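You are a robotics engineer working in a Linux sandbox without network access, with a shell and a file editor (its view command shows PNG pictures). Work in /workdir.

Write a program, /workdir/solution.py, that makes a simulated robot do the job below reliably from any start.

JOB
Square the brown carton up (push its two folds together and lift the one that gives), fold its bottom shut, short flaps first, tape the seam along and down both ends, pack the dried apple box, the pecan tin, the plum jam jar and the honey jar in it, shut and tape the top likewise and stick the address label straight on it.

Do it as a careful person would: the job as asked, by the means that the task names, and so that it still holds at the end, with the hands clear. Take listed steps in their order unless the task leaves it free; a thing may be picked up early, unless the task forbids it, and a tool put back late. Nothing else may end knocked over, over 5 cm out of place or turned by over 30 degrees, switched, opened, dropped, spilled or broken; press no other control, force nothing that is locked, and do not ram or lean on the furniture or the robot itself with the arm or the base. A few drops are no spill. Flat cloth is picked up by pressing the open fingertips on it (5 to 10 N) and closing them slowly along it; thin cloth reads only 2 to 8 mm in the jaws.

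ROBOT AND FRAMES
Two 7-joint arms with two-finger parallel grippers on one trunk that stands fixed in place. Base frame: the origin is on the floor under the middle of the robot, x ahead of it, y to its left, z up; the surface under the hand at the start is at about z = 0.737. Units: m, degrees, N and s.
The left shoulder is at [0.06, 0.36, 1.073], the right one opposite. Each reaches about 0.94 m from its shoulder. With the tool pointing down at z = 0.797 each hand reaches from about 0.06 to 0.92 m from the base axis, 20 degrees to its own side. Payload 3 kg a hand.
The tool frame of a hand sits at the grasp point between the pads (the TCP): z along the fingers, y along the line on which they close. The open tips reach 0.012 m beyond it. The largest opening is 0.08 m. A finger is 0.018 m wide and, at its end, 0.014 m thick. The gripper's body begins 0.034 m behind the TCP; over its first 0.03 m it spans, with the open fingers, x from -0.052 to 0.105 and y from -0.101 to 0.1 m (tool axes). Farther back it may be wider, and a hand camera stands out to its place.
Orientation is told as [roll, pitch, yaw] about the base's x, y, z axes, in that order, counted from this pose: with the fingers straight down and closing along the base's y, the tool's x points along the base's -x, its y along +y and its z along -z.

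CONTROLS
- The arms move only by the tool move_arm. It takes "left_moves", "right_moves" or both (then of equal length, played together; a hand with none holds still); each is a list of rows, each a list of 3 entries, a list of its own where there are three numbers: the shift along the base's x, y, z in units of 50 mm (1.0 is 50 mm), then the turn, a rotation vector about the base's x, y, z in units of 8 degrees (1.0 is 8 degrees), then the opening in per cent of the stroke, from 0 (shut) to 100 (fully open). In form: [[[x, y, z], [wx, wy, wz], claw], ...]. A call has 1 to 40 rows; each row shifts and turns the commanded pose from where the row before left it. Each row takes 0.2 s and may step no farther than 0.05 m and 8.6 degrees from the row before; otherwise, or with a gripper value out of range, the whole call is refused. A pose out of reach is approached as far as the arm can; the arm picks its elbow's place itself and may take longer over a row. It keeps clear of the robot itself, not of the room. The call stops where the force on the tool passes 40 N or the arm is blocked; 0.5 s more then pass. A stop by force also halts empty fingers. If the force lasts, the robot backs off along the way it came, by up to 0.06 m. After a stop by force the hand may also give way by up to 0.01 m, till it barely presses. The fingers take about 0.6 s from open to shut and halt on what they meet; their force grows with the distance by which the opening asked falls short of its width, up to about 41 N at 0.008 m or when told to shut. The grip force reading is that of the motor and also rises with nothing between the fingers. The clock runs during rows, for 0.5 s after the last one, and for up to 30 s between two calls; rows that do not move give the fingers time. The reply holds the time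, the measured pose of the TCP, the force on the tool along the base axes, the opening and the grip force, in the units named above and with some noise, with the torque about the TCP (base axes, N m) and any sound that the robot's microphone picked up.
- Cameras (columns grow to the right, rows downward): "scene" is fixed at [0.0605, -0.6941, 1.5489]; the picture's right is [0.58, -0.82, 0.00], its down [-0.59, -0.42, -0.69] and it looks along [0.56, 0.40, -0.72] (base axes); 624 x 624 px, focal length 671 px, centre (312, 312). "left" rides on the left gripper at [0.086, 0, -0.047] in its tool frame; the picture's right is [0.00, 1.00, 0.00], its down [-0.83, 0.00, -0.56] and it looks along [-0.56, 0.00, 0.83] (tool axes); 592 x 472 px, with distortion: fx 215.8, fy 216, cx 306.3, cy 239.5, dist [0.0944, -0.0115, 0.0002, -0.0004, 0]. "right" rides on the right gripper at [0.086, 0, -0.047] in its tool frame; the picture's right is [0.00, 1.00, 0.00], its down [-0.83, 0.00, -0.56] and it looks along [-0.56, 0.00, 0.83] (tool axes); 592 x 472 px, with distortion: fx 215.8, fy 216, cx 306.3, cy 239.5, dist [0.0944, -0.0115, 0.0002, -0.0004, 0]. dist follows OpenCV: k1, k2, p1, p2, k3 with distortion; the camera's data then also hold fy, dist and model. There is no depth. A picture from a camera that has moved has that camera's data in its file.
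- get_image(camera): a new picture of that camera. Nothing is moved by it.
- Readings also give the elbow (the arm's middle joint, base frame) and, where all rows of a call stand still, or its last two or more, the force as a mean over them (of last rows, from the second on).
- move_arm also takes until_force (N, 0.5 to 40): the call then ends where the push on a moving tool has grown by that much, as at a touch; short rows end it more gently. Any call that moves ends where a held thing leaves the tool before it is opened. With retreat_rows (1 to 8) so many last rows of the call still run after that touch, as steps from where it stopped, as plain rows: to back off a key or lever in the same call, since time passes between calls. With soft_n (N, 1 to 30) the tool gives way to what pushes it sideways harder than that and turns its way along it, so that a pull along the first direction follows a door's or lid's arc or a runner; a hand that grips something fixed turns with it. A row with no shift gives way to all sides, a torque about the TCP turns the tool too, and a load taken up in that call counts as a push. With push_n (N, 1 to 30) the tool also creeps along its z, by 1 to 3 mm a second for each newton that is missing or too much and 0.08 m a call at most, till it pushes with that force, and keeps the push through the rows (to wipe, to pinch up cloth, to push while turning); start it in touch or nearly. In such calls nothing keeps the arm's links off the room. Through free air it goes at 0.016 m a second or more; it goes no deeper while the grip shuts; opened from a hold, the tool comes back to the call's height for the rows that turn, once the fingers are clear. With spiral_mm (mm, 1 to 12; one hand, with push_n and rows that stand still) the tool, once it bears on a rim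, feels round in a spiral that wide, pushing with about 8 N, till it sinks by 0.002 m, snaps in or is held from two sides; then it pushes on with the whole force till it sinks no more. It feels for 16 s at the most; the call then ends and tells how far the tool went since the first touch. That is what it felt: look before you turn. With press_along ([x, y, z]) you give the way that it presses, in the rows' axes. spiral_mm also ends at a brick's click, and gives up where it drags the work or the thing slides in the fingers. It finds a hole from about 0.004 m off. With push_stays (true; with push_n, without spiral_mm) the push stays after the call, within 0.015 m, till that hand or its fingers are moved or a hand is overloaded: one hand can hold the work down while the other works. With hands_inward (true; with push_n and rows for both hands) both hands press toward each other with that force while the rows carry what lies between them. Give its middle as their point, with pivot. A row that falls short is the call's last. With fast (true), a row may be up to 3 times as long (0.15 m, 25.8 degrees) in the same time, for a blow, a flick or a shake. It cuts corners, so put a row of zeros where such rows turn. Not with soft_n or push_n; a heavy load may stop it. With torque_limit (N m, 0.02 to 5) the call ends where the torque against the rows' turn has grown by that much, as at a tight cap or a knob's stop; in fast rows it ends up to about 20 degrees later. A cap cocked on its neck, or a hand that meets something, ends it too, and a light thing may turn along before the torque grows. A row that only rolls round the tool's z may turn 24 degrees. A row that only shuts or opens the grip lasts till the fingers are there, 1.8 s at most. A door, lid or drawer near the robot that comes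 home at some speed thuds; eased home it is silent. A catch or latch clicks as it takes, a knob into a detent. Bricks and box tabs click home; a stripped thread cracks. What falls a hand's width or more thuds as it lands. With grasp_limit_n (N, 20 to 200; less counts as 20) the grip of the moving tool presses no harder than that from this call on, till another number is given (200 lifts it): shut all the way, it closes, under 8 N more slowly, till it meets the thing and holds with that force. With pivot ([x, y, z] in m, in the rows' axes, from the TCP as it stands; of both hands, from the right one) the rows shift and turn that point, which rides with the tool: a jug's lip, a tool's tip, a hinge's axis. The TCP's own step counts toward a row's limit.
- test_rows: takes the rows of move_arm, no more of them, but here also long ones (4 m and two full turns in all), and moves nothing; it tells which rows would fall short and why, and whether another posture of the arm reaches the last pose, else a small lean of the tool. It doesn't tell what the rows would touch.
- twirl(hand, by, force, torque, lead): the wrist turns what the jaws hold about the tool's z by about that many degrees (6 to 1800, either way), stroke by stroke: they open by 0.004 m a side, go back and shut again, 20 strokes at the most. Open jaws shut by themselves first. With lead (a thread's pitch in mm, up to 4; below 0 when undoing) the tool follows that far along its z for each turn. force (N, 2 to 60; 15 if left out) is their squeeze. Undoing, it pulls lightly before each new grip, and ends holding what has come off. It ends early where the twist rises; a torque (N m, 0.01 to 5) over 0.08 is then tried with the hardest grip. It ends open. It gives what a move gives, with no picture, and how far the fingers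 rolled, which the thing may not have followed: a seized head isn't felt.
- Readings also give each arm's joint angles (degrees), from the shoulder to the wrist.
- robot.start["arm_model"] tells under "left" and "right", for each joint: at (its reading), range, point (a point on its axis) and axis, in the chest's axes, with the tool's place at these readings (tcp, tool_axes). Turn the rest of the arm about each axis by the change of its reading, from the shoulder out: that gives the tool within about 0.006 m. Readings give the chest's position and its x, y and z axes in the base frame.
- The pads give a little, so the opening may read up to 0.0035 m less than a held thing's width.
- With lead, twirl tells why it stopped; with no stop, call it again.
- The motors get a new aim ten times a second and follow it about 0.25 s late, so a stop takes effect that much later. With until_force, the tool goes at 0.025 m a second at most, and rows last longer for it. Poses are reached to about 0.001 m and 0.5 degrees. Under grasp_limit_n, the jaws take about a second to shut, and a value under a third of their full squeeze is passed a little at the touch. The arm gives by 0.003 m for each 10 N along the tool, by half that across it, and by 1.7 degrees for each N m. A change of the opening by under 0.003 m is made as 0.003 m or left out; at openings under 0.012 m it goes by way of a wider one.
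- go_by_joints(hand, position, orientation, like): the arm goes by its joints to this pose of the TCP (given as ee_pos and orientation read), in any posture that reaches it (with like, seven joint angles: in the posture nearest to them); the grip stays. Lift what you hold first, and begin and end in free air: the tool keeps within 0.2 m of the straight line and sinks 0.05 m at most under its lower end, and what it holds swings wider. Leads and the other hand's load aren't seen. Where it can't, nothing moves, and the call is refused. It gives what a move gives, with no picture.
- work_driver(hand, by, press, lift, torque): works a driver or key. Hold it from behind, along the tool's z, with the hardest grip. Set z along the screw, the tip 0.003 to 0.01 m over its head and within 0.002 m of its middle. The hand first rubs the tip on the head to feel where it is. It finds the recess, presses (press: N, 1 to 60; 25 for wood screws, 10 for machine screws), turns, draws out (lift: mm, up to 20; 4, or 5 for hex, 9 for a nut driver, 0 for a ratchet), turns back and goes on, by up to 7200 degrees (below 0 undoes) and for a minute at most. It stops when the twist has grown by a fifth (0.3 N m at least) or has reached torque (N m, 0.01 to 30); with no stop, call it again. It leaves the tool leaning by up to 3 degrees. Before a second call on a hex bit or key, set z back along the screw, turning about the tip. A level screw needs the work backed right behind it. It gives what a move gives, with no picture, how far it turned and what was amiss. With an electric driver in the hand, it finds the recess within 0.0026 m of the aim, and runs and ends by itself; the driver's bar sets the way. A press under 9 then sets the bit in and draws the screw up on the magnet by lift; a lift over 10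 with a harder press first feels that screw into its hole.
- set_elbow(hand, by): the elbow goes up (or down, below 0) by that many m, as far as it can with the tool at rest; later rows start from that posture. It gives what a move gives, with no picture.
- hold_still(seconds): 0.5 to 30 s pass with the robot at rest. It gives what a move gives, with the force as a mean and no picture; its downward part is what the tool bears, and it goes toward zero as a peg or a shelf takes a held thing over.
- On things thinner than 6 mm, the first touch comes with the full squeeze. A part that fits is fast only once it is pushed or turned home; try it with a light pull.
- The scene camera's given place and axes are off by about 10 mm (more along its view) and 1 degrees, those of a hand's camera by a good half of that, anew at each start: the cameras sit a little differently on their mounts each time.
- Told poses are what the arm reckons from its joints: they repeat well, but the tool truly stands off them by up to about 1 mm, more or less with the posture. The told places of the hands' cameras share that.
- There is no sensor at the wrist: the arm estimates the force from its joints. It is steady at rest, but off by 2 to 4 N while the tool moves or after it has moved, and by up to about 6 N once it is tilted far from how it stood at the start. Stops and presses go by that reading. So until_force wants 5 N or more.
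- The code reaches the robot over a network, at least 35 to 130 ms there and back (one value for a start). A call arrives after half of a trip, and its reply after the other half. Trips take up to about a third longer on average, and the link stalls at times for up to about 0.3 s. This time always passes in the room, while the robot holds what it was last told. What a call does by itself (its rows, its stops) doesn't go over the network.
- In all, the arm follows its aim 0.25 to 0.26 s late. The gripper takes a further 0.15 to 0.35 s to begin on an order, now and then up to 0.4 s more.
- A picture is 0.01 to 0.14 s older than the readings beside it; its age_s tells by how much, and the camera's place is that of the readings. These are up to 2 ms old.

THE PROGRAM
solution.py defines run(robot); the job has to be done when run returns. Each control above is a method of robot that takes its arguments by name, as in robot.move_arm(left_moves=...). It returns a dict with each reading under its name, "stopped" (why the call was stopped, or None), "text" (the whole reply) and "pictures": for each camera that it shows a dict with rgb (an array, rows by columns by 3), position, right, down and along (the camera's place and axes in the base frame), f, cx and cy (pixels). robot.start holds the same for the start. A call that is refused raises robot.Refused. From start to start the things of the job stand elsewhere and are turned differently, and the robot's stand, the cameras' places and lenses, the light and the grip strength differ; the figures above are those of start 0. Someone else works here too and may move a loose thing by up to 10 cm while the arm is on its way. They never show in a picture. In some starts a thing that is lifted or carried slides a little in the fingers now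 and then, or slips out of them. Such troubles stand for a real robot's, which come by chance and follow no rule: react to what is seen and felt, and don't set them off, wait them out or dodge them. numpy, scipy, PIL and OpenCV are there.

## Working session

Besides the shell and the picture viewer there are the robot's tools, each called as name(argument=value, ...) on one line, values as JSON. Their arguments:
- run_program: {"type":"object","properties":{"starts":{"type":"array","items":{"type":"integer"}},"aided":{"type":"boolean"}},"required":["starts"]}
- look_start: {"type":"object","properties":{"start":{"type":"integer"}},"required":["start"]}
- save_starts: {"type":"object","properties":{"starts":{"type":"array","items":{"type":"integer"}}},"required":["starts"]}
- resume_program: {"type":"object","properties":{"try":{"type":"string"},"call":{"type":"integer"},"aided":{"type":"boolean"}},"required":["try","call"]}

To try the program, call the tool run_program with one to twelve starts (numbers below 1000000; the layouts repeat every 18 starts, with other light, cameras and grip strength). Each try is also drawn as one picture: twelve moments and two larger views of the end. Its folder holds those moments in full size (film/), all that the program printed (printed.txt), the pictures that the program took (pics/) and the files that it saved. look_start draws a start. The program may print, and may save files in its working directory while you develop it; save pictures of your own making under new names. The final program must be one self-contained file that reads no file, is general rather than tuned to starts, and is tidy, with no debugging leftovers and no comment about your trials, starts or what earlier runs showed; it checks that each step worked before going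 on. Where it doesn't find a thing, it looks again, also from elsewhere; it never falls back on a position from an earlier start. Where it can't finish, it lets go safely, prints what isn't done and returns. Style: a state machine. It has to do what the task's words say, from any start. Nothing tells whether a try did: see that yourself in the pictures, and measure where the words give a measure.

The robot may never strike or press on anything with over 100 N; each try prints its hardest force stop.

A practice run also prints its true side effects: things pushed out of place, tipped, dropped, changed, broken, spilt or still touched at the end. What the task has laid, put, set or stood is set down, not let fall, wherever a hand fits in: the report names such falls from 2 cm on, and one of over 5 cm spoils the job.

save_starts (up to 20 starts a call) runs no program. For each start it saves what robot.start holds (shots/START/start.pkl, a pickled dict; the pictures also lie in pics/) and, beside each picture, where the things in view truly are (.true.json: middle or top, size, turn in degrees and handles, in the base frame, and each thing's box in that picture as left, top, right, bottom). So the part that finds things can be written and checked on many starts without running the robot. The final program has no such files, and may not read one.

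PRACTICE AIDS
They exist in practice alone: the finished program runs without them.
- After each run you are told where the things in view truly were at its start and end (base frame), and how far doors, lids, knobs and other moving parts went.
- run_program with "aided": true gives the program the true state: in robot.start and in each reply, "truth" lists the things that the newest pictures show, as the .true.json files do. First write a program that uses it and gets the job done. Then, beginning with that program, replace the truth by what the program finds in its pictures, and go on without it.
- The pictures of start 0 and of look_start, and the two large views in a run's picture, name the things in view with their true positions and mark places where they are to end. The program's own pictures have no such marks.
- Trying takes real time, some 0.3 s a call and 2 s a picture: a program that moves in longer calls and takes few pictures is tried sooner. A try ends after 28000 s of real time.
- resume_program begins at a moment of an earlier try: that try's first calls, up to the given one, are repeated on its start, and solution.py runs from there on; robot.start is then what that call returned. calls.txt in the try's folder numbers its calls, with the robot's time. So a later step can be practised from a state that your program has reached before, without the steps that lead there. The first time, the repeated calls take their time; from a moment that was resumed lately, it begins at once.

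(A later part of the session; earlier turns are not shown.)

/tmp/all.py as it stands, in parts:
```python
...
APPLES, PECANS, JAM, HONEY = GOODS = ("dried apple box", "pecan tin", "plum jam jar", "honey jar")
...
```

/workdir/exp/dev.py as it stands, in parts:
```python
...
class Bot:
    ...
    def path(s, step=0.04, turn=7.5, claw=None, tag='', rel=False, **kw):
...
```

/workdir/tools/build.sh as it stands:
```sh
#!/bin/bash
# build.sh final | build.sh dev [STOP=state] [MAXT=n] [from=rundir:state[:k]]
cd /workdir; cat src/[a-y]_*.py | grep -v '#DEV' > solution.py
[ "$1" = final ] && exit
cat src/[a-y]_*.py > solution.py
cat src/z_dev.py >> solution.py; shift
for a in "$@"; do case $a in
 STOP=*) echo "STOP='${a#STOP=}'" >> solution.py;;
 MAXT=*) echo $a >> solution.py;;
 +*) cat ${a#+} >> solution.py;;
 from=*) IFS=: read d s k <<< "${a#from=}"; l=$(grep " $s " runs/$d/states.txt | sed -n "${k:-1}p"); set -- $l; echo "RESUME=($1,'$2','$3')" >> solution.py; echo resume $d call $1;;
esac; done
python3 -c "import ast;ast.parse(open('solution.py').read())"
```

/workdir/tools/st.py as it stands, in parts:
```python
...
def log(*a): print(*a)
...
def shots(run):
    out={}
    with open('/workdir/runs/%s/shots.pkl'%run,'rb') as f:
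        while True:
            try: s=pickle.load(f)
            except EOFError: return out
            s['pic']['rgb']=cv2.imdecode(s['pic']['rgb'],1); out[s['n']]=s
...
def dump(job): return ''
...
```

run_program(starts=[2007,2004,2009,2010], aided=true)

```text
start 2007: the program ran to its end; ended at 264 s after 124 calls; force stops 0; side effects: none; picture: runs/081_start2007/film.png
truly, at the start (base frame, m): brown carton middle [0.593, -0.285, 0.751], turned -94.0 degrees; dried apple box middle [0.54, 0.137, 0.766], turned -176.0 degrees; brown carton inside top [0.548, -0.282, 0.838], turned -94.0 degrees; pecan tin middle [0.601, 0.01, 0.764], turned 22.0 degrees; plum jam jar middle [0.474, -0.06, 0.778], turned -155.0 degrees; honey jar middle [0.611, -0.112, 0.778], turned -3.0 degrees; address label middle [0.721, 0.023, 0.824], turned -77.0 degrees; brown carton back bottom flap middle [0.487, -0.448, 0.761], turned to 0.0 degrees (shut 90.0, open 0.0); brown carton right bottom flap middle [0.488, -0.484, 0.754], turned to -0.0 degrees (shut 90.0, open 0.0); brown carton back wall middle [0.581, -0.455, 0.761], turned to 178.0 degrees (shut 90.0, open 0.0); brown carton front bottom flap middle [0.499, -0.279, 0.751], turned to 0.0 degrees (shut 90.0, open 0.0); brown carton right wall middle [0.578, -0.49, 0.754], turned to 2.0 degrees (shut 90.0, open 0.0); brown carton left bottom flap middle [0.505, -0.244, 0.758], turned to 0.0 degrees (shut 90.0, open 0.0); brown carton left wall middle [0.595, -0.25, 0.758], turned to 2.0 degrees (shut 90.0, open 0.0); label feeder middle [0.746, 0.028, 0.787], turned -77.0 degrees; brown carton back top flap middle [0.674, -0.461, 0.761], turned to 0.0 degrees (shut 90.0, open 0.0)
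truly, at the end (base frame, m): brown carton middle [0.534, -0.273, 0.751], turned -91.0 degrees; dried apple box middle [0.54, 0.137, 0.766], turned -176.0 degrees; pecan tin middle [0.521, -0.82, 0.764], turned 22.0 degrees; plum jam jar middle [0.782, -0.579, 0.778], turned -155.0 degrees; honey jar middle [0.66, 0.138, 0.778], turned -93.0 degrees; address label middle [0.721, 0.023, 0.824], turned -77.0 degrees; brown carton back bottom flap middle [0.44, -0.261, 0.924], turned to 0.1 degrees (shut 90.0, open 0.0); brown carton back wall middle [0.534, -0.263, 0.924], turned to 86.9 degrees (shut 90.0, open 0.0); brown carton back top flap middle [0.628, -0.266, 0.924], turned to 0.1 degrees (shut 90.0, open 0.0); brown carton left bottom flap middle [0.447, -0.144, 0.838], turned to -0.0 degrees (shut 90.0, open 0.0); brown carton right bottom flap middle [0.441, -0.388, 0.838], turned to -0.0 degrees (shut 90.0, open 0.0); brown carton right wall middle [0.531, -0.39, 0.838], turned to 93.1 degrees (shut 90.0, open 0.0); brown carton left wall middle [0.537, -0.146, 0.838], turned to 93.1 degrees (shut 90.0, open 0.0); brown carton right top flap middle [0.621, -0.392, 0.838], turned to -0.0 degrees (shut 90.0, open 0.0); brown carton left top flap middle [0.627, -0.148, 0.838], turned to -0.0 degrees (shut 90.0, open 0.0); brown carton front bottom flap middle [0.44, -0.271, 0.751], turned to 0.0 degrees (shut 90.0, open 0.0)
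truly, parts that move: brown carton back bottom flap turns from 90 (shut) to 0 (open) degrees: 0 at the start, 0 to 0.1 on the way, 0.1 at the end; brown carton right bottom flap turns from 90 (shut) to 0 (open) degrees: -0 at the start, -0 to -0 on the way, -0 at the end; brown carton back wall turns from 90 (shut) to 0 (open) degrees: 178 at the start, 45 to 178 on the way, 86.9 at the end; brown carton front bottom flap turns from 90 (shut) to 0 (open) degrees: 0 at the start, 0 to 0 on the way, 0 at the end; brown carton right wall turns from 90 (shut) to 0 (open) degrees: 2 at the start, 2 to 135 on the way, 93.1 at the end; brown carton left bottom flap turns from 90 (shut) to 0 (open) degrees: 0 at the start, 0 to 0 on the way, -0 at the end; brown carton left wall turns from 90 (shut) to 0 (open) degrees: 2 at the start, 2 to 135 on the way, 93.1 at the end; brown carton back top flap turns from 90 (shut) to 0 (open) degrees: 0 at the start, 0 to 0.1 on the way, 0.1 at the end

start 2004: the program ran to its end; ended at 433 s after 218 calls; force stops 0; side effects: none; picture: runs/081_start2004/film.png
truly, at the start (base frame, m): brown carton middle [0.454, -0.181, 0.748], turned -70.0 degrees; dried apple box middle [0.344, 0.191, 0.763], turned -89.0 degrees; brown carton inside top [0.412, -0.197, 0.834], turned -70.0 degrees; pecan tin middle [0.448, 0.237, 0.761], turned -69.0 degrees; plum jam jar middle [0.493, 0.058, 0.774], turned -89.0 degrees; honey jar middle [0.394, 0.026, 0.774], turned -93.0 degrees; address label middle [0.597, 0.122, 0.821], turned -79.0 degrees; label feeder middle [0.623, 0.127, 0.783], turned -79.0 degrees; brown carton front top flap middle [0.542, -0.149, 0.748], turned to 0.0 degrees (shut 90.0, open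 0.0); brown carton back top flap middle [0.601, -0.308, 0.758], turned to 0.0 degrees (shut 90.0, open 0.0); brown carton left top flap middle [0.526, -0.117, 0.755], turned to 0.0 degrees (shut 90.0, open 0.0); brown carton back wall middle [0.513, -0.341, 0.758], turned to 178.0 degrees (shut 90.0, open 0.0); brown carton left wall middle [0.442, -0.148, 0.755], turned to 2.0 degrees (shut 90.0, open 0.0); brown carton front bottom flap middle [0.366, -0.214, 0.748], turned to 0.0 degrees (shut 90.0, open 0.0); brown carton back bottom flap middle [0.425, -0.373, 0.758], turned to 0.0 degrees (shut 90.0, open 0.0); brown carton left bottom flap middle [0.357, -0.179, 0.755], turned to 0.0 degrees (shut 90.0, open 0.0)
truly, at the end (base frame, m): brown carton middle [0.445, -0.199, 0.748], turned -83.0 degrees; dried apple box middle [0.344, 0.191, 0.763], turned -89.0 degrees; pecan tin middle [0.448, 0.237, 0.761], turned -69.0 degrees; plum jam jar middle [0.659, 0.28, 0.774], turned -134.0 degrees; honey jar middle [0.56, 0.259, 0.774], turned -93.0 degrees; address label middle [0.597, 0.122, 0.821], turned -79.0 degrees; brown carton back bottom flap middle [0.351, -0.201, 0.921], turned to 0.1 degrees (shut 90.0, open 0.0); brown carton back wall middle [0.444, -0.189, 0.921], turned to 86.7 degrees (shut 90.0, open 0.0); brown carton back top flap middle [0.537, -0.177, 0.921], turned to 0.1 degrees (shut 90.0, open 0.0); brown carton left bottom flap middle [0.34, -0.085, 0.834], turned to 0.0 degrees (shut 90.0, open 0.0); brown carton right bottom flap middle [0.371, -0.326, 0.834], turned to -0.0 degrees (shut 90.0, open 0.0); brown carton left wall middle [0.429, -0.073, 0.834], turned to 93.3 degrees (shut 90.0, open 0.0); brown carton right wall middle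 [0.461, -0.315, 0.835], turned to 93.3 degrees (shut 90.0, open 0.0); brown carton left top flap middle [0.518, -0.061, 0.834], turned to 0.0 degrees (shut 90.0, open 0.0); brown carton right top flap middle [0.55, -0.303, 0.834], turned to -0.0 degrees (shut 90.0, open 0.0); brown carton front bottom flap middle [0.352, -0.211, 0.748], turned to 0.2 degrees (shut 90.0, open 0.0)
truly, parts that move: brown carton front top flap turns from 90 (shut) to 0 (open) degrees: 0 at the start, 0 to 0 on the way, 0 at the end; brown carton back top flap turns from 90 (shut) to 0 (open) degrees: 0 at the start, 0 to 0.1 on the way, 0.1 at the end; brown carton left top flap turns from 90 (shut) to 0 (open) degrees: 0 at the start, 0 to 0 on the way, 0 at the end; brown carton back wall turns from 90 (shut) to 0 (open) degrees: 178 at the start, 45 to 178 on the way, 86.7 at the end; brown carton left wall turns from 90 (shut) to 0 (open) degrees: 2 at the start, 2 to 135 on the way, 93.3 at the end; brown carton front bottom flap turns from 90 (shut) to 0 (open) degrees: 0 at the start, 0 to 0.2 on the way, 0.2 at the end; brown carton back bottom flap turns from 90 (shut) to 0 (open) degrees: 0 at the start, 0 to 0.1 on the way, 0.1 at the end; brown carton left bottom flap turns from 90 (shut) to 0 (open) degrees: 0 at the start, 0 to 0 on the way, 0 at the end

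start 2009: the program ran to its end; ended at 179 s after 87 calls; force stops 0; side effects: none; picture: runs/081_start2009/film.png
truly, at the start (base frame, m): brown carton middle [0.65, -0.242, 0.733], turned -114.0 degrees; dried apple box middle [0.519, 0.06, 0.748], turned -152.0 degrees; brown carton inside top [0.61, -0.224, 0.82], turned -114.0 degrees; pecan tin middle [0.591, 0.176, 0.746], turned 160.0 degrees; plum jam jar middle [0.589, -0.051, 0.76], turned 137.0 degrees; honey jar middle [0.479, 0.164, 0.76], turned 37.0 degrees; address label middle [0.762, -0.025, 0.806], turned -83.0 degrees; brown carton back bottom flap middle [0.494, -0.358, 0.743], turned to 0.0 degrees (shut 90.0, open 0.0); brown carton right bottom flap middle [0.483, -0.391, 0.736], turned to -0.0 degrees (shut 90.0, open 0.0); brown carton back wall middle [0.58, -0.397, 0.743], turned to 178.0 degrees (shut 90.0, open 0.0); brown carton right wall middle [0.565, -0.429, 0.736], turned to 2.0 degrees (shut 90.0, open 0.0); brown carton front bottom flap middle [0.565, -0.203, 0.733], turned to 0.0 degrees (shut 90.0, open 0.0); label feeder middle [0.788, -0.022, 0.769], turned -83.0 degrees; brown carton left bottom flap middle [0.583, -0.173, 0.74], turned to 0.0 degrees (shut 90.0, open 0.0); brown carton left wall middle [0.665, -0.21, 0.74], turned to 2.0 degrees (shut 90.0, open 0.0); brown carton back top flap middle [0.665, -0.436, 0.743], turned to 0.0 degrees (shut 90.0, open 0.0)
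truly, at the end (base frame, m): brown carton middle [0.568, -0.314, 0.733], turned -105.0 degrees; dried apple box middle [0.519, 0.06, 0.748], turned -152.0 degrees; pecan tin middle [0.591, 0.176, 0.746], turned 160.0 degrees; plum jam jar middle [0.701, 0.1, 0.76], turned 138.0 degrees; honey jar middle [0.479, 0.164, 0.76], turned 37.0 degrees; address label middle [0.762, -0.025, 0.806], turned -83.0 degrees; brown carton back bottom flap middle [0.48, -0.281, 0.906], turned to 0.2 degrees (shut 90.0, open 0.0); brown carton back wall middle [0.57, -0.305, 0.906], turned to 86.8 degrees (shut 90.0, open 0.0); brown carton back top flap middle [0.661, -0.33, 0.906], turned to 0.2 degrees (shut 90.0, open 0.0); brown carton left bottom flap middle [0.514, -0.169, 0.82], turned to -0.1 degrees (shut 90.0, open 0.0); brown carton right bottom flap middle [0.45, -0.404, 0.82], turned to -0.0 degrees (shut 90.0, open 0.0); brown carton right wall middle [0.537, -0.427, 0.82], turned to 93.2 degrees (shut 90.0, open 0.0); brown carton left wall middle [0.601, -0.192, 0.82], turned to 93.2 degrees (shut 90.0, open 0.0); brown carton right top flap middle [0.624, -0.451, 0.82], turned to -0.0 degrees (shut 90.0, open 0.0); brown carton left top flap middle [0.687, -0.216, 0.82], turned to -0.1 degrees (shut 90.0, open 0.0); brown carton front bottom flap middle [0.477, -0.29, 0.733], turned to 0.0 degrees (shut 90.0, open 0.0)
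truly, parts that move: brown carton back bottom flap turns from 90 (shut) to 0 (open) degrees: 0 at the start, 0 to 0.2 on the way, 0.2 at the end; brown carton right bottom flap turns from 90 (shut) to 0 (open) degrees: -0 at the start, -0 to -0 on the way, -0 at the end; brown carton back wall turns from 90 (shut) to 0 (open) degrees: 178 at the start, 45 to 178 on the way, 86.8 at the end; brown carton right wall turns from 90 (shut) to 0 (open) degrees: 2 at the start, 2 to 135 on the way, 93.2 at the end; brown carton front bottom flap turns from 90 (shut) to 0 (open) degrees: 0 at the start, 0 to 0.1 on the way, 0 at the end; brown carton left bottom flap turns from 90 (shut) to 0 (open) degrees: 0 at the start, -0.1 to 0 on the way, -0.1 at the end; brown carton left wall turns from 90 (shut) to 0 (open) degrees: 2 at the start, 2 to 135 on the way, 93.2 at the end; brown carton back top flap turns from 90 (shut) to 0 (open) degrees: 0 at the start, 0 to 0.2 on the way, 0.2 at the end

start 2010: the program ran to its end; ended at 180 s after 92 calls; force stops 0; side effects: none; picture: runs/081_start2010/film.png
truly, at the start (base frame, m): brown carton middle [0.66, -0.108, 0.742], turned -106.0 degrees; dried apple box middle [0.57, 0.244, 0.757], turned -69.0 degrees; brown carton inside top [0.617, -0.095, 0.829], turned -106.0 degrees; pecan tin middle [0.696, 0.29, 0.755], turned 52.0 degrees; plum jam jar middle [0.684, 0.108, 0.769], turned -157.0 degrees; honey jar middle [0.526, 0.099, 0.769], turned -76.0 degrees; address label middle [0.852, 0.122, 0.815], turned -62.0 degrees; brown carton back bottom flap middle [0.523, -0.245, 0.752], turned to 0.0 degrees (shut 90.0, open 0.0); brown carton back wall middle [0.613, -0.271, 0.752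], turned to 178.0 degrees (shut 90.0, open 0.0); brown carton right bottom flap middle [0.517, -0.28, 0.745], turned to -0.0 degrees (shut 90.0, open 0.0); brown carton right wall middle [0.603, -0.305, 0.745], turned to 2.0 degrees (shut 90.0, open 0.0); brown carton front bottom flap middle [0.569, -0.082, 0.742], turned to 0.0 degrees (shut 90.0, open 0.0); brown carton left bottom flap middle [0.583, -0.049, 0.749], turned to 0.0 degrees (shut 90.0, open 0.0); brown carton left wall middle [0.669, -0.074, 0.749], turned to 2.0 degrees (shut 90.0, open 0.0); brown carton back top flap middle [0.703, -0.297, 0.752], turned to 0.0 degrees (shut 90.0, open 0.0); brown carton right top flap middle [0.69, -0.329, 0.745], turned to -0.0 degrees (shut 90.0, open 0.0)
truly, at the end (base frame, m): brown carton middle [0.604, -0.201, 0.742], turned -98.0 degrees; dried apple box middle [0.57, 0.244, 0.757], turned -69.0 degrees; pecan tin middle [0.696, 0.29, 0.755], turned 52.0 degrees; plum jam jar middle [0.8, 0.258, 0.769], turned 159.0 degrees; honey jar middle [0.526, 0.099, 0.769], turned -76.0 degrees; address label middle [0.852, 0.122, 0.815], turned -62.0 degrees; brown carton back bottom flap middle [0.512, -0.178, 0.915], turned to 0.1 degrees (shut 90.0, open 0.0); brown carton back wall middle [0.605, -0.192, 0.915], turned to 87.0 degrees (shut 90.0, open 0.0); brown carton back top flap middle [0.698, -0.205, 0.915], turned to 0.1 degrees (shut 90.0, open 0.0); brown carton left bottom flap middle [0.533, -0.063, 0.829], turned to 0.0 degrees (shut 90.0, open 0.0); brown carton right bottom flap middle [0.498, -0.304, 0.829], turned to -0.0 degrees (shut 90.0, open 0.0); brown carton right wall middle [0.587, -0.317, 0.829], turned to 93.0 degrees (shut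 90.0, open 0.0); brown carton left wall middle [0.622, -0.075, 0.829], turned to 93.0 degrees (shut 90.0, open 0.0); brown carton right top flap middle [0.677, -0.329, 0.829], turned to -0.0 degrees (shut 90.0, open 0.0); brown carton left top flap middle [0.711, -0.088, 0.829], turned to 0.0 degrees (shut 90.0, open 0.0); brown carton front bottom flap middle [0.511, -0.187, 0.742], turned to 0.0 degrees (shut 90.0, open 0.0)
truly, parts that move: brown carton back bottom flap turns from 90 (shut) to 0 (open) degrees: 0 at the start, 0 to 0.1 on the way, 0.1 at the end; brown carton back wall turns from 90 (shut) to 0 (open) degrees: 178 at the start, 45 to 178 on the way, 87 at the end; brown carton right bottom flap turns from 90 (shut) to 0 (open) degrees: -0 at the start, -0 to -0 on the way, -0 at the end; brown carton right wall turns from 90 (shut) to 0 (open) degrees: 2 at the start, 2 to 135 on the way, 93 at the end; brown carton front bottom flap turns from 90 (shut) to 0 (open) degrees: 0 at the start, 0 to 0 on the way, 0 at the end; brown carton left bottom flap turns from 90 (shut) to 0 (open) degrees: 0 at the start, 0 to 0 on the way, 0 at the end; brown carton left wall turns from 90 (shut) to 0 (open) degrees: 2 at the start, 2 to 135 on the way, 93 at the end; brown carton back top flap turns from 90 (shut) to 0 (open) degrees: 0 at the start, 0 to 0.1 on the way, 0.1 at the end
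```

```bash
cd /workdir && tools/build.sh dev STOP=square MAXT=1 from=081_start2007:lay_out:2; for s in 2004 2009 2010; do echo "## $s"; ls runs/080_start$s/pics | grep png | head -60| tr '\n' ' ' | sed 's/.png//g; s/_left/l/g; s/_right/r/g'; echo; awk 'NR<260{ if($4=="get_image") printf "[%s] ",$1; else if ($4=="hold_still") printf "H%s ",$1}' runs/080_start$s/calls.txt; echo; done
```

```text
resume 081_start2007 call 79
## 2004
000l 000r 000_scene 002l 003r 007r 010r 012r 016l 019l 021l 035l 036r 040l 043l 056l 069l 080l 081r 085l 096l 097r 102l 112l 113r 118l 128l 130r 134l 145l 146r 150l 161l 162r 166l 177l 178r 183l 195l 196r 201l 203l 204r 217l 218r 254l 255r 257l 258r 272l 273r 275l 276r 286l 287r 296l 297r 310l 311r 315r 
[2] [3] [6] [8] [10] [13] [15] [17] [27] [28] [31] [33] [43] [53] [62] [63] [66] [75] [76] [80] [89] [90] [94] [103] [104] [108] [117] [118] [122] [131] [132] [136] [146] [147] [151] [162] [163] [167] [169] [170] [182] [183] H211 [216] [217] [219] [220] [233] [234] [236] [237] H242 [245] [246] [255] [256] 
## 2009
000l 000r 000_scene 002l 003r 007r 010r 012r 016l 019l 021l 034l 035r 039l 041l 055l 067l 068r 072l 074l 075r 091l 092r 094l 095r 099l 101l 114l 125l 126r 129l 132l 133r 166l 167r 169l 170r 184l 185r 187l 188r 197l 198r 209l 210r 224l 225r 228r 230r 243l 244r 248r 250r 252r 254r 262l 264l 310l 311r 314r 
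[2] [3] [6] [8] [10] [13] [15] [17] [26] [27] [30] [32] [42] [51] [52] [55] [57] [58] [70] [71] [73] [74] [77] [79] [90] [99] [100] [103] [105] [106] H131 [135] [136] [138] [139] [151] [152] [154] [155] H160 [163] [164] [174] [175] H184 [187] [188] [191] [193] [205] [206] [209] [211] [213] [215] [222] [224] 
## 2010
000l 000r 000_scene 002l 003r 007r 010r 012r 018l 020l 023l 038l 039r 043l 056l 057r 061l 063l 076l 079l 080r 110l 111r 144l 145r 148l 149r 164l 165r 167l 168r 177l 178r 189l 190r 204l 205r 208r 211r 218l 221l 265l 266r 269r 271r 274r 276l 277r 280l 282l 283r 296l 297r 299l 300r 315l 316r 320l 322l 332l 
[2] [3] [6] [8] [10] [14] [16] [18] [29] [30] [33] [43] [44] [47] [49] [59] [61] [62] [87] [88] H113 [117] [118] [120] [121] [134] [135] [137] [138] H143 [146] [147] [157] [158] H167 [170] [171] [174] [176] [183] [185] [226] [227] [230] [232] [234] [236] [237] [240] [242] [243] [255] [256] [258] [259] 
```

resume_program(try="080_start2007", call=147, aided=true)

```text
start 2007: the program ran to its end; ended at 465 s after 62 calls; force stops 0; side effects: none; picture: runs/082_start2007/film.png
truly, at the start (base frame, m): brown carton middle [0.593, -0.285, 0.751], turned -94.0 degrees; dried apple box middle [0.54, 0.137, 0.766], turned -176.0 degrees; brown carton inside top [0.548, -0.282, 0.838], turned -94.0 degrees; pecan tin middle [0.601, 0.01, 0.764], turned 22.0 degrees; plum jam jar middle [0.474, -0.06, 0.778], turned -155.0 degrees; honey jar middle [0.611, -0.112, 0.778], turned -3.0 degrees; address label middle [0.721, 0.023, 0.824], turned -77.0 degrees; brown carton back bottom flap middle [0.487, -0.448, 0.761], turned to 0.0 degrees (shut 90.0, open 0.0); brown carton right bottom flap middle [0.488, -0.484, 0.754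], turned to -0.0 degrees (shut 90.0, open 0.0); brown carton back wall middle [0.581, -0.455, 0.761], turned to 178.0 degrees (shut 90.0, open 0.0); brown carton front bottom flap middle [0.499, -0.279, 0.751], turned to 0.0 degrees (shut 90.0, open 0.0); brown carton right wall middle [0.578, -0.49, 0.754], turned to 2.0 degrees (shut 90.0, open 0.0); brown carton left bottom flap middle [0.505, -0.244, 0.758], turned to 0.0 degrees (shut 90.0, open 0.0); brown carton left wall middle [0.595, -0.25, 0.758], turned to 2.0 degrees (shut 90.0, open 0.0); label feeder middle [0.746, 0.028, 0.787], turned -77.0 degrees; brown carton back top flap middle [0.674, -0.461, 0.761], turned to 0.0 degrees (shut 90.0, open 0.0)
truly, at the end (base frame, m): brown carton middle [0.524, -0.212, 0.751], turned -98.0 degrees; dried apple box middle [0.54, 0.137, 0.766], turned -176.0 degrees; brown carton inside top [0.48, -0.206, 0.838], turned -98.0 degrees; pecan tin middle [0.521, -0.818, 0.764], turned 23.0 degrees; plum jam jar middle [0.837, 0.138, 0.775], turned 122.0 degrees; honey jar middle [0.661, 0.139, 0.778], turned -48.0 degrees; address label middle [0.721, 0.023, 0.824], turned -77.0 degrees; label feeder middle [0.746, 0.028, 0.787], turned -77.0 degrees; red tape gun middle [0.528, -0.686, 0.778], turned 8.0 degrees; brown carton left top flap middle [0.618, -0.189, 0.758], turned to 0.0 degrees (shut 90.0, open 0.0); brown carton right bottom flap middle [0.408, -0.403, 0.754], turned to -0.0 degrees (shut 90.0, open 0.0); brown carton right wall middle [0.497, -0.415, 0.754], turned to 2.0 degrees (shut 90.0, open 0.0); brown carton left wall middle [0.529, -0.177, 0.758], turned to 2.0 degrees (shut 90.0, open 0.0); brown carton back bottom flap middle [0.409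, -0.368, 0.761], turned to 0.0 degrees (shut 90.0, open 0.0); brown carton back wall middle [0.502, -0.38, 0.761], turned to 178.0 degrees (shut 90.0, open 0.0); brown carton front top flap middle [0.617, -0.224, 0.751], turned to 0.0 degrees (shut 90.0, open 0.0)
truly, parts that move: brown carton back bottom flap turns from 90 (shut) to 0 (open) degrees: 0 at the start, 0 to 0 on the way, 0 at the end; brown carton right bottom flap turns from 90 (shut) to 0 (open) degrees: -0 at the start, -0 to -0 on the way, -0 at the end; brown carton back wall turns from 90 (shut) to 0 (open) degrees: 178 at the start, 178 to 178 on the way, 178 at the end; brown carton front bottom flap turns from 90 (shut) to 0 (open) degrees: 0 at the start, 0 to 0 on the way, 0 at the end; brown carton right wall turns from 90 (shut) to 0 (open) degrees: 2 at the start, 2 to 2 on the way, 2 at the end; brown carton left bottom flap turns from 90 (shut) to 0 (open) degrees: 0 at the start, 0 to 0 on the way, 0 at the end; brown carton left wall turns from 90 (shut) to 0 (open) degrees: 2 at the start, 2 to 2 on the way, 2 at the end; brown carton back top flap turns from 90 (shut) to 0 (open) degrees: 0 at the start, 0 to 0 on the way, 0 at the end
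```

```bash
cd /workdir && cut -c1-170 runs/082_start2007/log.txt | grep -v "pic\|joints" | head -90; python3 - <<'E'
import glob,cv2,numpy as np
L=[('2004','217_left'),('2004','218_right'),('2009','091_left'),('2009','092_right'),('2010','110_left'),('2010','111_right')]
ims=[cv2.putText(cv2.imread('/workdir/runs/080_start%s/pics/%s.png'%a),a[0],(5,35),0,1.2,(0,255,255),3) for a in L]
m=np.vstack([np.hstack(ims[0::2]),np.hstack(ims[1::2])]); cv2.imwrite('/workdir/view/m.png',cv2.resize(m,None,fx=.6,fy=.6,interpolation=cv2.INTER_AREA))
E
```

```text
== lay_out @79 t329 real305
#80 >look L 444,-152,1060 F-2,1,-1 w80 M-0.1,-0.5,0.0 | R 445,-388,1061 F-1,-1,2 w80 lw2 c593,-285,751 y-94 t0  
#81 >look L 444,-151,1060 F0,-1,0 w80 lw2 c593,-285,751 y-94 t0  SET_ELBOW
   see carton 0.587,-0.370,-94.254 [] trust 0.92 err 0,-0 yaw -0.3 | lw2
#84 >park R 390,-640,1100 F0,-0,1 w80 lw2 c593,-285,751 y-94 t0  
#85 >look L 544,-148,1062 F-4,1,-1 w80 M-0.2,-0.6,0.1 lw2 c593,-285,751 y-94 t0  
   see dried apple box 0.538,0.131,7.214 trust 0.72 shape0 err -2,-6 3.2 
   see pecan tin 0.519,-0.816,-4.828 trust 0.59 shape0 err -2,2 -27.8 
#87 >park L 372,500,1101 F-2,2,-0 w80 M-0.3,-0.5,0.0  c593,-285,751 y-94 t0  
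#88 >park L 372,499,1101 F-0,2,-1 w80  c593,-285,751 y-94 t0  SET_ELBOW
#89 park L 370,500,1100 F-2,0,0 w80  c593,-285,751 y-94 t0  GO_BY_JOINTS
#90 >look R 516,-816,1046 F-1,-1,1 w80 M-0.1,-0.5,-0.0  c593,-285,751 y-94 t0  
   see pecan tin 0.520,-0.820,21.863 trust 0.90 shape0 err -1,-2 -1.1 
   see plum jam jar 0.407,-0.742,-0.202 trust 0.58 shape1 err -430,-880 0.0 tilt90
#92 >look R 710,-558,1037 F-1,-1,-0 w80  c593,-285,751 y-94 t0  
   see plum jam jar 0.469,-0.703,7.316 trust 0.51 shape1 err -368,-841 0.0 tilt90
#94 >look R 402,-737,1046 F-1,-1,1 w80 M0.0,-0.5,0.2  c593,-285,751 y-94 t0  
   see plum jam jar 0.405,-0.732,-0.014 trust 0.39 shape2 err -432,-870 0.0 tilt90
#96 >park R 390,-640,1100 F0,-1,-1 w80  c593,-285,751 y-94 t0  
#97 >look L 595,84,1047 F-1,3,-0 w80 lw2 c593,-285,751 y-94 t0  
   see plum jam jar 0.561,0.139,3.824 trust 0.39 shape1 err -276,1 0.0 tilt90
#99 >park L 370,500,1100 F-3,0,-1 w80 M-0.0,-0.5,0.1  c593,-285,751 y-94 t0  
#100 >look R 614,-501,1046 F-1,-0,-0 w80 lw2 c593,-285,751 y-94 t0  
   see plum jam jar 0.487,-0.693,-0.372 trust 0.50 shape2 err -350,-831 0.0 tilt90
#102 >look R 678,-206,1046 F-2,-1,0 w80 M0.2,-0.5,0.2 lw2 c593,-285,751 y-94 t0  
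   see plum jam jar 0.939,0.126,-2.654 trust 0.27 shape1 err 102,-12 0.0 tilt90
#104 >park R 390,-641,1101 F-1,1,0 w80  c593,-285,751 y-94 t0  
#105 >look L 700,99,1041 F-3,1,-0 w80 M-0.1,-0.6,0.1  c593,-285,751 y-94 t0  
   see plum jam jar 0.836,0.140,28.643 trust 0.71 shape1 err -1,2 0.0 tilt90
   see honey jar 0.551,-0.632,21.923 trust 0.54 shape1 err -110,-771 0.0 
#107 >look L 653,145,1047 F-1,0,-0 w80    
   see honey jar 0.659,0.139,0.283 trust 1.00 shape0 err -2,0 0.0 
#109 >park L 370,500,1099 F1,1,-1 w80  c593,-285,751 y-94 t0  
#110 >slide R 588,-356,818 F-1,-1,-1 w80 M0.1,-0.3,0.3 lw2 c593,-285,751 y-94 t0  
#111 slide R 589,-356,777 F-0,1,1 w80 M-0.3,-0.0,0.5 lw2 c593,-285,751 y-94 t0  
#112 slide R 589,-356,775 F-1,1,4 w80 M-0.4,-0.1,0.6 lw2 c593,-285,751 y-94 t0  
#113 slide R 589,-356,775 F-4,0,11 w80 M-0.5,-0.0,0.5 e4 lw2 c593,-285,751 y-94 t0  
#114 slide R 512,-277,774 F5,-7,13 w80 M-0.2,0.1,0.4 e5 lw2 c524,-212,751 y-98 t0  
#115 lift R 508,-276,829 F-1,-0,-1 w80 e7 lw2 c524,-212,751 y-98 t0  
== lay_out @115 t409 real392
#116 >look L 425,-173,1061 F-2,1,1 w80 M-0.4,-0.3,0.1 | R 425,-408,1060 F1,-0,1 w80 lw2 c524,-212,751 y-98 t0  
   see carton 0.513,-0.296,-97.679 [] trust 0.70 err -0,-0 | lw2
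#119 >park R 390,-640,1100 F-0,1,2 w80 lw2   
#120 >look L 592,-38,1078 F-2,1,-2 w80 M0.1,-0.6,0.0 lw2   
   see dried apple box 0.539,0.137,4.508 trust 0.84 shape0 err -1,0 0.5 
   see pecan tin 0.532,0.137,4.421 trust 0.47 shape0 err 11,955 -18.6 
#122 >park L 370,499,1100 F1,-1,1 w80  c524,-212,751 y-98 t0  
#123 >look R 516,-816,1046 F-1,-1,0 w80 M0.1,-0.3,0.3  c524,-212,751 y-98 t0  
   see pecan tin 0.520,-0.820,22.248 trust 0.90 shape0 err -1,-2 -0.8 
   see plum jam jar 0.569,-0.726,0.669 trust 0.58 shape1 err -268,-864 0.0 tilt90
#125 >park R 390,-639,1101 F1,-1,-1 w80  c524,-212,751 y-98 t0  
#126 >look L 743,166,1030 F-2,1,0 w80 M-0.2,-0.5,0.2  c524,-212,751 y-98 t0  
   see plum jam jar 0.658,0.140,0.290 trust 0.49 shape0 err -179,2 0.0 tilt90
#128 >park L 370,501,1100 F-1,-1,-1 w80  c524,-212,751 y-98 t0  
#129 >look R 564,-721,1046 F-1,0,0 w80  c524,-212,751 y-98 t0  
   see plum jam jar 0.411,-0.722,35.111 trust 0.40 shape1 err -426,-860 0.0 tilt90
#131 >park R 390,-640,1100 F0,-1,0 w80 M0.3,-0.1,0.3  c524,-212,751 y-98 t0  
#132 >look L 594,83,1046 F-3,0,2 w80 lw2 c524,-212,751 y-98 t0  
   see plum jam jar 0.660,0.140,-0.194 trust 0.48 shape0 err -177,2 0.0 tilt90
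#134 >park L 370,500,1100 F-2,-1,0 w80  c524,-212,751 y-98 t0  
#135 >look R 613,-502,1046 F-1,-0,1 w80 M0.2,-0.5,0.2  c524,-212,751 y-98 t0  
   see plum jam jar 0.419,-0.708,0.600 trust 0.52 shape2 err -418,-846 0.0 tilt90
#137 >look R 678,-207,1046 F0,-1,0 w80 lw2 c524,-212,751 y-98 t0  
   see plum jam jar 0.860,0.125,-0.444 trust 0.26 shape1 err 23,-13 0.0 tilt90
#139 >park R 391,-639,1100 F1,-2,1 w80  c524,-212,751 y-98 t0  
#140 >look L 701,100,1041 F-1,-0,-1 w80 lw2 c524,-212,751 y-98 t0  
   see plum jam jar 0.836,0.140,34.262 trust 0.71 shape1 err -1,2 0.0 tilt90
   see honey jar 0.659,0.141,-0.749 trust 1.00 shape0 err -2,2 0.0 
== square @141 t464 real446
END square t464 real446
```

View /workdir/view/m.png

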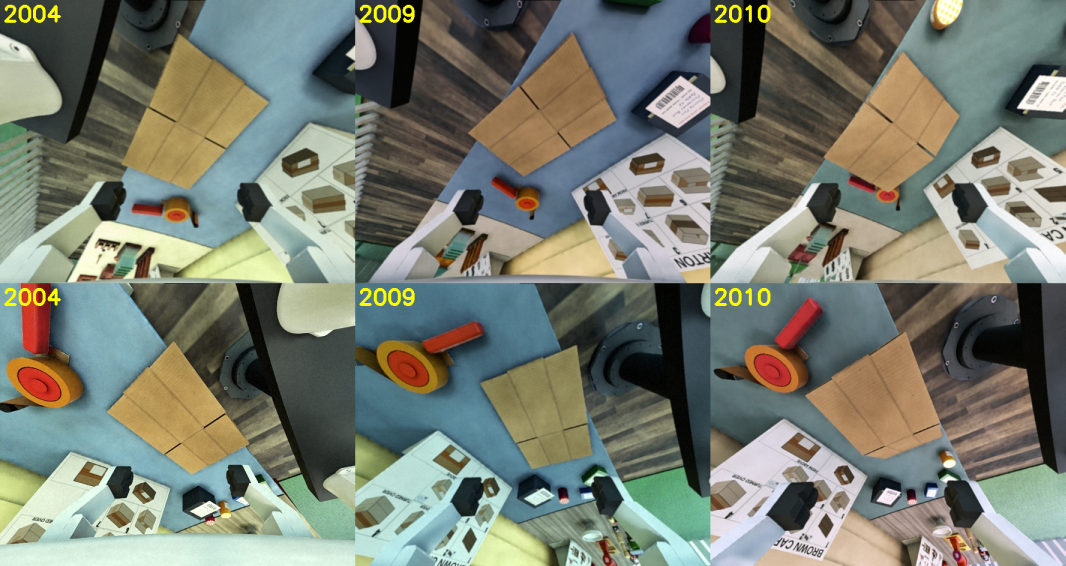

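```bash
cd /workdir && cat src/c_vision.py; cat tools/seeall.py
```

```text
# --------------------------------------------------------------------------- pictures

CAMERA_AT = vec(0.086, 0, -0.047)
CAMERA_AXES = rot(Y, -34.1) @ rot(Z, 90)
USUAL_TABLE = 0.74


def hues(rgb):
    """Log red/green and log blue/green: the colour without its brightness."""
    level = np.log(rgb + 4.0)
    return level[..., ::2] - level[..., 1:2]


def commonest(hue):
    if len(hue) < 100:
        raise Trouble("the table and the carton are not in view")
    close = np.linalg.norm(hue[::5, None] - hue, axis=2) < 0.06
    return np.median(hue[close[close.sum(1).argmax()]], 0)


class Camera:
    """What is learnt about one hand camera: its mount's error, its colour cast and how it shows table and card."""

    def __init__(self):
        self.mount = np.zeros(6)
        self.gain = np.ones(3, np.float32)
        self.table_hue = self.card_hue = None

    def balance(self, samples):
        """Learn the colours from samples that are mostly table and card."""
        hue = hues(samples[samples.mean(1) > 55])
        warmth = hue @ vec(0.4, -0.92)
        card, table = commonest(hue[warmth > 0.26]), commonest(hue[warmth < 0.1])
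        cast = vec(0.57 * card[0] - 0.115, 0.2 * (card[1] + table[1]) + 0.06)
        self.gain = np.exp(-np.float32([cast[0], 0, cast[1]]))
        self.table_hue, self.card_hue = table - cast, card - cast


class View:
    """One undistorted picture of a hand camera, sorted into colours."""

    def __init__(self, camera, picture, hand_pose, opening):
        self.camera = camera
        self.told_place = np.array(picture["position"], float)
        told = np.array([picture[k] for k in ("right", "down", "along")], float).T
        self.told_axes = Rotation.from_matrix(told).as_matrix()
        self.focal = vec(picture["f"], picture.get("fy", picture["f"]))
        self.centre = vec(picture["cx"], picture["cy"])
        lens = np.array([[self.focal[0], 0, self.centre[0]], [0, self.focal[1], self.centre[1]], [0, 0, 1]])
        raw = np.asarray(picture["rgb"], np.float32)
        self.size = raw.shape[1::-1]
        maps = cv2.initUndistortRectifyMap(lens, vec(*picture.get("dist", [0] * 5)), None, lens, self.size, cv2.CV_32F)
        rgb = np.clip(cv2.remap(raw, *maps, cv2.INTER_CUBIC), 0, 255)
        framed = cv2.erode(cv2.remap(np.ones(raw.shape[:2], np.uint8), *maps, cv2.INTER_NEAREST), np.ones((5, 5)))
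        self.valid = (framed > 0) & ~self.cover(self.fingers(hand_pose, opening))
        if camera.table_hue is None:
            pixels = self.project(grid(span(0.6, 0.2, 0.01), span(-0.2, 0.45, 0.01), [USUAL_TABLE]))
            camera.balance(self.lookup(cv2.blur(rgb, (5, 5)), pixels)[self.lookup(self.valid, pixels)])
        self.rgb = rgb * camera.gain
        self.colours = self.sort_colours()

    @staticmethod
    def fingers(hand_pose, opening):
        place, axes = hand_pose
        parts = []
        for s in (1, -1):
            rings = [[(x, s * (opening / 2 + y), z) for x in (-0.016, 0.016) for y in (-0.006, thick)]
                     for z, thick in ((0.019, 0.021), (-0.05, 0.04))]
            parts.append(np.array(rings) @ axes.T + place)
        return parts

    def sort_colours(self):
        sharp, soft = (cv2.GaussianBlur(self.rgb, (0, 0), blur) for blur in (0.8, 2.5))
        table, card = self.camera.table_hue, self.camera.card_hue
        off_table, off_card = (np.linalg.norm(hues(sharp) - hue, axis=2) for hue in (table, card))
        plain = self.valid & ((off_table < 0.06) | (off_card < 0.1))
        level = np.percentile(sharp.mean(2)[plain], 70) if plain.sum() > 2000 else 135.0

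        def polar(rgb):
            a, b = np.moveaxis(hues(rgb), 2, 0)
            return np.degrees(np.arctan2(b, a)), np.hypot(a, b), rgb.mean(2) / level

        def tinted(image, first, last, weakest, darkest):
            return ((image[0] - first) % 360 < last - first) & (image[1] > weakest) & (image[2] > darkest)

        sharp, soft = polar(sharp), polar(soft)
        _, strength, light = sharp
        white = (strength < np.minimum(0.2, 1.5 * off_table)) & (light > min(1.2, 205 / level))
        cream = tinted(soft, -112, -62, 0.12, min(1.25, 200 / level))
        colours = {
            "table": (off_table < 0.15) & (light > 0.3) & (light < 1.5) & ~white,
            "card": tinted(sharp, bearing(card) - 18, bearing(card) + 18, 0.52 * norm(card), 0.15)
            & (strength < norm(card) + 0.31),
            "orange": tinted(sharp, -95, -42, max(0.68, norm(card) + 0.22), 0.15),
            "red": tinted(sharp, -45, 40, 0.5, 0.25) | tinted(sharp, -58, -45, 0.9, 0.25),
            "green": tinted(sharp, -172, -108, 0.3, 0.09) & (off_table > 0.2),
            "blue": tinted(sharp, 100, 165, 0.36, 0.15) & (off_table > 0.2),
            "plum": tinted(sharp, -20, 48, 0.5, 0.09),
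            "pink": tinted(soft, -52, 30, 0.1, 0.85) & (soft[1] < 0.6),
            "cream": cream,
            "white": white,
            "paper": white | (strength < np.minimum(0.2, 0.8 * off_table)) & (light > 0.75),
            "dark": light < 0.55,
        }
        return {name: mask & self.valid for name, mask in colours.items()}

    def into(self, solid):
        """Within an open carton, let its shaded card stand in for the table."""
        shade = self.cover(solid) & self.mask("dark") & self.mask("not green blue plum")
        self.colours["table"] |= shade
        self.colours["orange"] &= ~shade

    def mask(self, names):
        """Pixels of any of the named colours; 'not' before them gives all others."""
        words = names.split()
        hit = np.any([self.colours[w] for w in words if w != "not"], axis=0)
        return self.valid & ~hit if words[0] == "not" else hit

    def pose(self):
        mount = self.camera.mount
        return self.told_place + self.told_axes @ mount[:3], self.told_axes @ matrix(mount[3:])

    def project(self, points):
        place, axes = self.pose()
        local = (points - place) @ axes
        return local[..., :2] / np.maximum(local[..., 2:], 0.01) * self.focal + self.centre

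    def cover(self, solid):
        """The pixels that the solid would cover."""
        image = np.zeros(self.size[::-1], np.uint8)
        for part in solid:
            corners = np.round(16 * self.project(part.reshape(-1, 3))).astype(np.int32)
            cv2.fillConvexPoly(image, cv2.convexHull(corners), 1, shift=4)
        return image > 0

    def lookup(self, image, pixels):
        """The image's values at these pixels, zero outside it."""
        x, y = np.moveaxis(np.rint(pixels).astype(np.int32), -1, 0)
        inside = (x >= 0) & (y >= 0) & (x < self.size[0]) & (y < self.size[1])
        return (image[y * inside, x * inside].T * inside.T).T


# --------------------------------------------------------------------------- model fitting

def corners_of(solid):
    return np.concatenate([part.reshape(-1, 3) for part in solid])


def outline(view, solid, spacing=5.0):
    """Points of the solid's outline: (corner, corner, share) each, their pixels and outward normals."""
    first, second, start = [], [], 0
    for part in solid:
        k = part.shape[1]
        ring = np.arange(k) + start
        first += [ring, ring + k, ring]
        second += [np.roll(ring, -1), np.roll(ring, -1) + k, ring + k]
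        start += 2 * k
    first, second = np.concatenate(first), np.concatenate(second)
    corners = corners_of(solid)
    flat = view.project(corners)
    run = flat[second] - flat[first]
    length = np.linalg.norm(run, axis=1)
    count = np.clip(np.round(length / spacing), 0, 60).astype(int)
    edge = np.repeat(np.arange(len(count)), count)
    share = ((np.arange(len(edge)) - np.repeat(np.cumsum(count) - count, count) + 0.5) / count[edge])[:, None]
    pixels = view.project(corners[first[edge]] * (1 - share) + corners[second[edge]] * share)
    normals = run[edge, ::-1] * (1, -1) / length[edge, None]
    free = np.ones((2, len(edge)), bool)
    probes = np.array([pixels + 0.05 * normals, pixels - 0.05 * normals])
    for part in solid:
        hull = cv2.convexHull(view.project(part.reshape(-1, 3)).astype(np.float32))[:, 0].astype(float)
        inward = (np.roll(hull, -1, 0) - hull)[:, ::-1] * (-1, 1)
        free &= ~(probes @ inward.T > (hull * inward).sum(1)).all(2)
    normals *= np.where(free[0], 1, -1)[:, None]
    cover = view.cover(solid)
    keep = (free[0] ^ free[1]) & view.lookup(view.valid & ~cover, pixels + 4 * normals)
    keep &= view.lookup(view.valid & cover, pixels - 4 * normals)
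    return (first[edge][keep], second[edge][keep], share[keep]), pixels[keep], normals[keep]


def find_edges(view, pixels, normals, inner, outer, reach):
    """How far along each normal the inner colours give way to the outer ones (nan: nowhere)."""
    if not len(pixels):
        return np.zeros(0)
    steps = np.arange(-reach - 5, reach + 6)
    lines = pixels[:, None] + steps[None, :, None] * normals[:, None]
    is_in, is_out = (view.lookup(view.mask(names), lines).astype(float) for names in (inner, outer))
    at = np.arange(5, len(steps) - 5)
    score = sum(is_in[:, at - k] for k in range(1, 5)) * sum(is_out[:, at + k] for k in range(1, 5)) / 16
    best = (score - 0.2 * (steps[at] / reach) ** 2).argmax(1)
    rows = np.arange(len(pixels))
    near = lines[rows[:, None], best[:, None] + np.arange(1, 10)].astype(np.float32)
    profile = cv2.remap(view.rgb, near[..., 0], near[..., 1], cv2.INTER_LINEAR)
    inside, outside = profile[:, :2].mean(1), profile[:, -2:].mean(1)
    grey = outside / (np.linalg.norm(outside, axis=1, keepdims=True) + 1e-6)
    change = inside - outside
    change -= 0.85 * grey * (change * grey).sum(1, keepdims=True)
    drop = np.maximum(-np.diff((profile * change[:, None]).sum(2)), 0) ** 2
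    fine = (drop * (np.arange(8) - 3.5)).sum(1) / (drop.sum(1) + 1e-6)
    return np.where(score[rows, best] >= 0.5, steps[at][best] + fine, np.nan)


def fit(views, model, guess, slack, inner, outer="table", reaches=(10, 5, 3)):
    """Adjust the numbers of a model, each within about its slack, to the outlines in the views.

    Returns them and the share of the outline that was found where the model has it.
    """
    guess, slack = np.array(guess, float), np.array(slack, float)
    shift = np.zeros(len(guess))
    for reach in reaches:
        solid = model(guess + shift * slack)
        marks, total = [], 0
        for view in views:
            (i, j, share), pixels, normals = outline(view, solid)
            offset = find_edges(view, pixels, normals, inner, outer, reach)
            ok = np.isfinite(offset)
            total += len(ok)
            marks.append((view, i[ok], j[ok], share[ok], normals[ok], (pixels * normals).sum(1)[ok] + offset[ok]))

        def misses(s):
            corners = corners_of(model(guess + s * slack))
            return np.concatenate([(v.project(corners[i] * (1 - t) + corners[j] * t) * n).sum(1) - seen
                                   for v, i, j, t, n, seen in marks])

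        here = misses(shift)
        slope = np.array([(misses(shift + 0.01 * e) - here) / 0.01 for e in np.eye(len(shift))]).T
        for scale in np.geomspace(reach / 2, max(0.6, reach / 6), 6):
            weighted = slope.T / (1 + (here / scale) ** 2)
            shift -= np.linalg.solve(weighted @ slope + 2 * np.eye(len(shift)), weighted @ here + 2 * shift)
            here = misses(shift)
    fit.debug = here  #DEV
    return guess + shift * slack, (np.abs(here) < 1.5).sum() / max(total, 20)


def scores(views, probes, poses, height):
    """How well each pose (x, y, yaw) puts the probes (points, colours, weight) on their colours."""
    total = np.zeros(len(poses))
    c, s = cos(poses[:, 2:]), sin(poses[:, 2:])
    for points, names, weight in probes:
        x, y, z = np.asarray(points, float).reshape(-1, 3).T
        world = np.stack([poses[:, :1] + c * x - s * y, poses[:, 1:2] + s * x + c * y, height + z + 0 * c], -1)
        hits = seen = 0
        for view in views:
            code = view.lookup(view.valid + view.mask(names).astype(np.uint8), view.project(world))
            hits, seen = hits + (code > 1).sum(1), seen + (code > 0).sum(1)
        total += weight * hits / np.maximum(seen, 0.7 * len(x))
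    return total


def grid(*axes):
    return np.stack(np.meshgrid(*axes, indexing="ij"), -1).reshape(-1, len(axes)).astype(float)


def span(middle, half, step):
    return middle + np.arange(-round(half / step), round(half / step) + 1) * step


def search(views, probes, poses, height):
    score = scores(views, probes, poses, height)
    return poses[score.argmax()], score.max()


def frame(length, width, z, count=5):
    """Points round a rectangle."""
    along, across = np.linspace(-1, 1, count) * 0.8, (-1, 1)
    return np.vstack([grid(along, across, [0]), grid(across, along, [0])]) * (length / 2, width / 2, 0) + Z * z


def circle(radius, z):
    return drum(radius, 0, z=z)[0, ::2]

"""re-run the carton looks of past runs offline. usage: seeall.py runglobs"""
exec(open('/workdir/tools/st.py').read())
import re,collections
log=lambda *a:0
R=collections.defaultdict(list); rng=np.random.default_rng(0)
G={'square':lambda j:j.see_carton(lying_carton,[(s,) for s in (j.shear,2,20,45,70,90)],[6]),
   'turn':lambda j:j.see_carton(bottom_up,[(0,0,87,90),(0,0,0,90)],(2,2,2,3)),
   'tape_bottom':lambda j:j.see_carton(lambda r,l:bottom_up(r,l,88),[(53,53),(90,90),(0,0)],(6,6)),
   'tape_top':lambda j:j.see_carton(lambda r,l:upright(r,l,85,85),[(53,53),(90,90),(0,0)],(6,6))}
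for k in 'splay pack fold_top_short fold_top_long'.split(): G[k]=Job.see_top_flaps
for d in sorted(sum((glob.glob('/workdir/runs/%s_*'%g) for g in sys.argv[1:]),[])):
    run=d.split('/')[-1]; j=job(run); S=shots(run); L=open(d+'/log.txt').read().split('\n'); pics=[]; j.shear=2
    for l in L:
        if re.match(r'#\d+ pic',l): pics.append(int(l.split()[0][1:]))
        m=re.match(r'   see carton (\S+) ',l)
        if m and S[pics[-1]]['state'] in G:
            st=S[pics[-1]]['state']; V=[view(j,S[n]) for n in pics[-2:]]; p=vec(*map(float,m[1].split(',')))
            j.note_carton(lying_carton(2),p+rng.normal(size=3)*(.005,.005,1.5)); j.look_at_carton=lambda *a:V; t0=time.time()
            key=' '.join(re.sub(r'\d+',lambda k:str(int(round(int(k[0])/26)*26)),w) for w in l.split('|')[1].split() if ('w' not in w or st=='square') and not re.search(r'f(8[5-9]|-?\d)$',w))
            try: a=G[st](j)
            except Trouble: print('FAIL',run,pics[-1],l); continue
            j.shear=90; R[st,key].append([*(j.carton.pose-p)*(1000,1000,1),*a,j.carton.trust*100,(time.time()-t0)*10])
for k,v in sorted(R.items()):
    v=np.array(v); print(k,len(v),' '.join('%.0f..%.0f'%x for x in zip(v.min(0),v.max(0))))
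```

```bash
cd /workdir && nproc; cat > tools/lyingset.py <<'E'
"""collect shots with lying jars -> data/lying.pkl"""
exec(open('/workdir/tools/st.py').read())
out=[]
for d in sorted(glob.glob('/workdir/runs/0[5-9]*_start*')):
    run=d.split('/')[-1]
    if not os.path.exists(d+'/shots.pkl') or not os.path.exists(d+'/states.txt'): continue
    if not any('jar' in l and ('tilt9' in l or 'tilt8' in l) for l in open(d+'/log.txt')): continue
    S=shots(run); L=[l.split() for l in open(d+'/states.txt')]
    for n,s in S.items():
        for name in (JAM,HONEY):
            t=s['T'].get(name)
            if t and 60<t['tilt']<120:
                st=[l for l in L if int(l[0])<n][-1]
                if st[1]=='survey': continue
                s2=dict(s); s2['pic']=dict(s['pic'])
                out.append((run,n,name,st[2],s2))
    print(run,len(out))
pickle.dump(out,open('/workdir/data/lying.pkl','wb'))
E
python3 tools/lyingset.py | tr '\n' ' '
```

```text
2
079_start1082 83 082_start2007 104 
```

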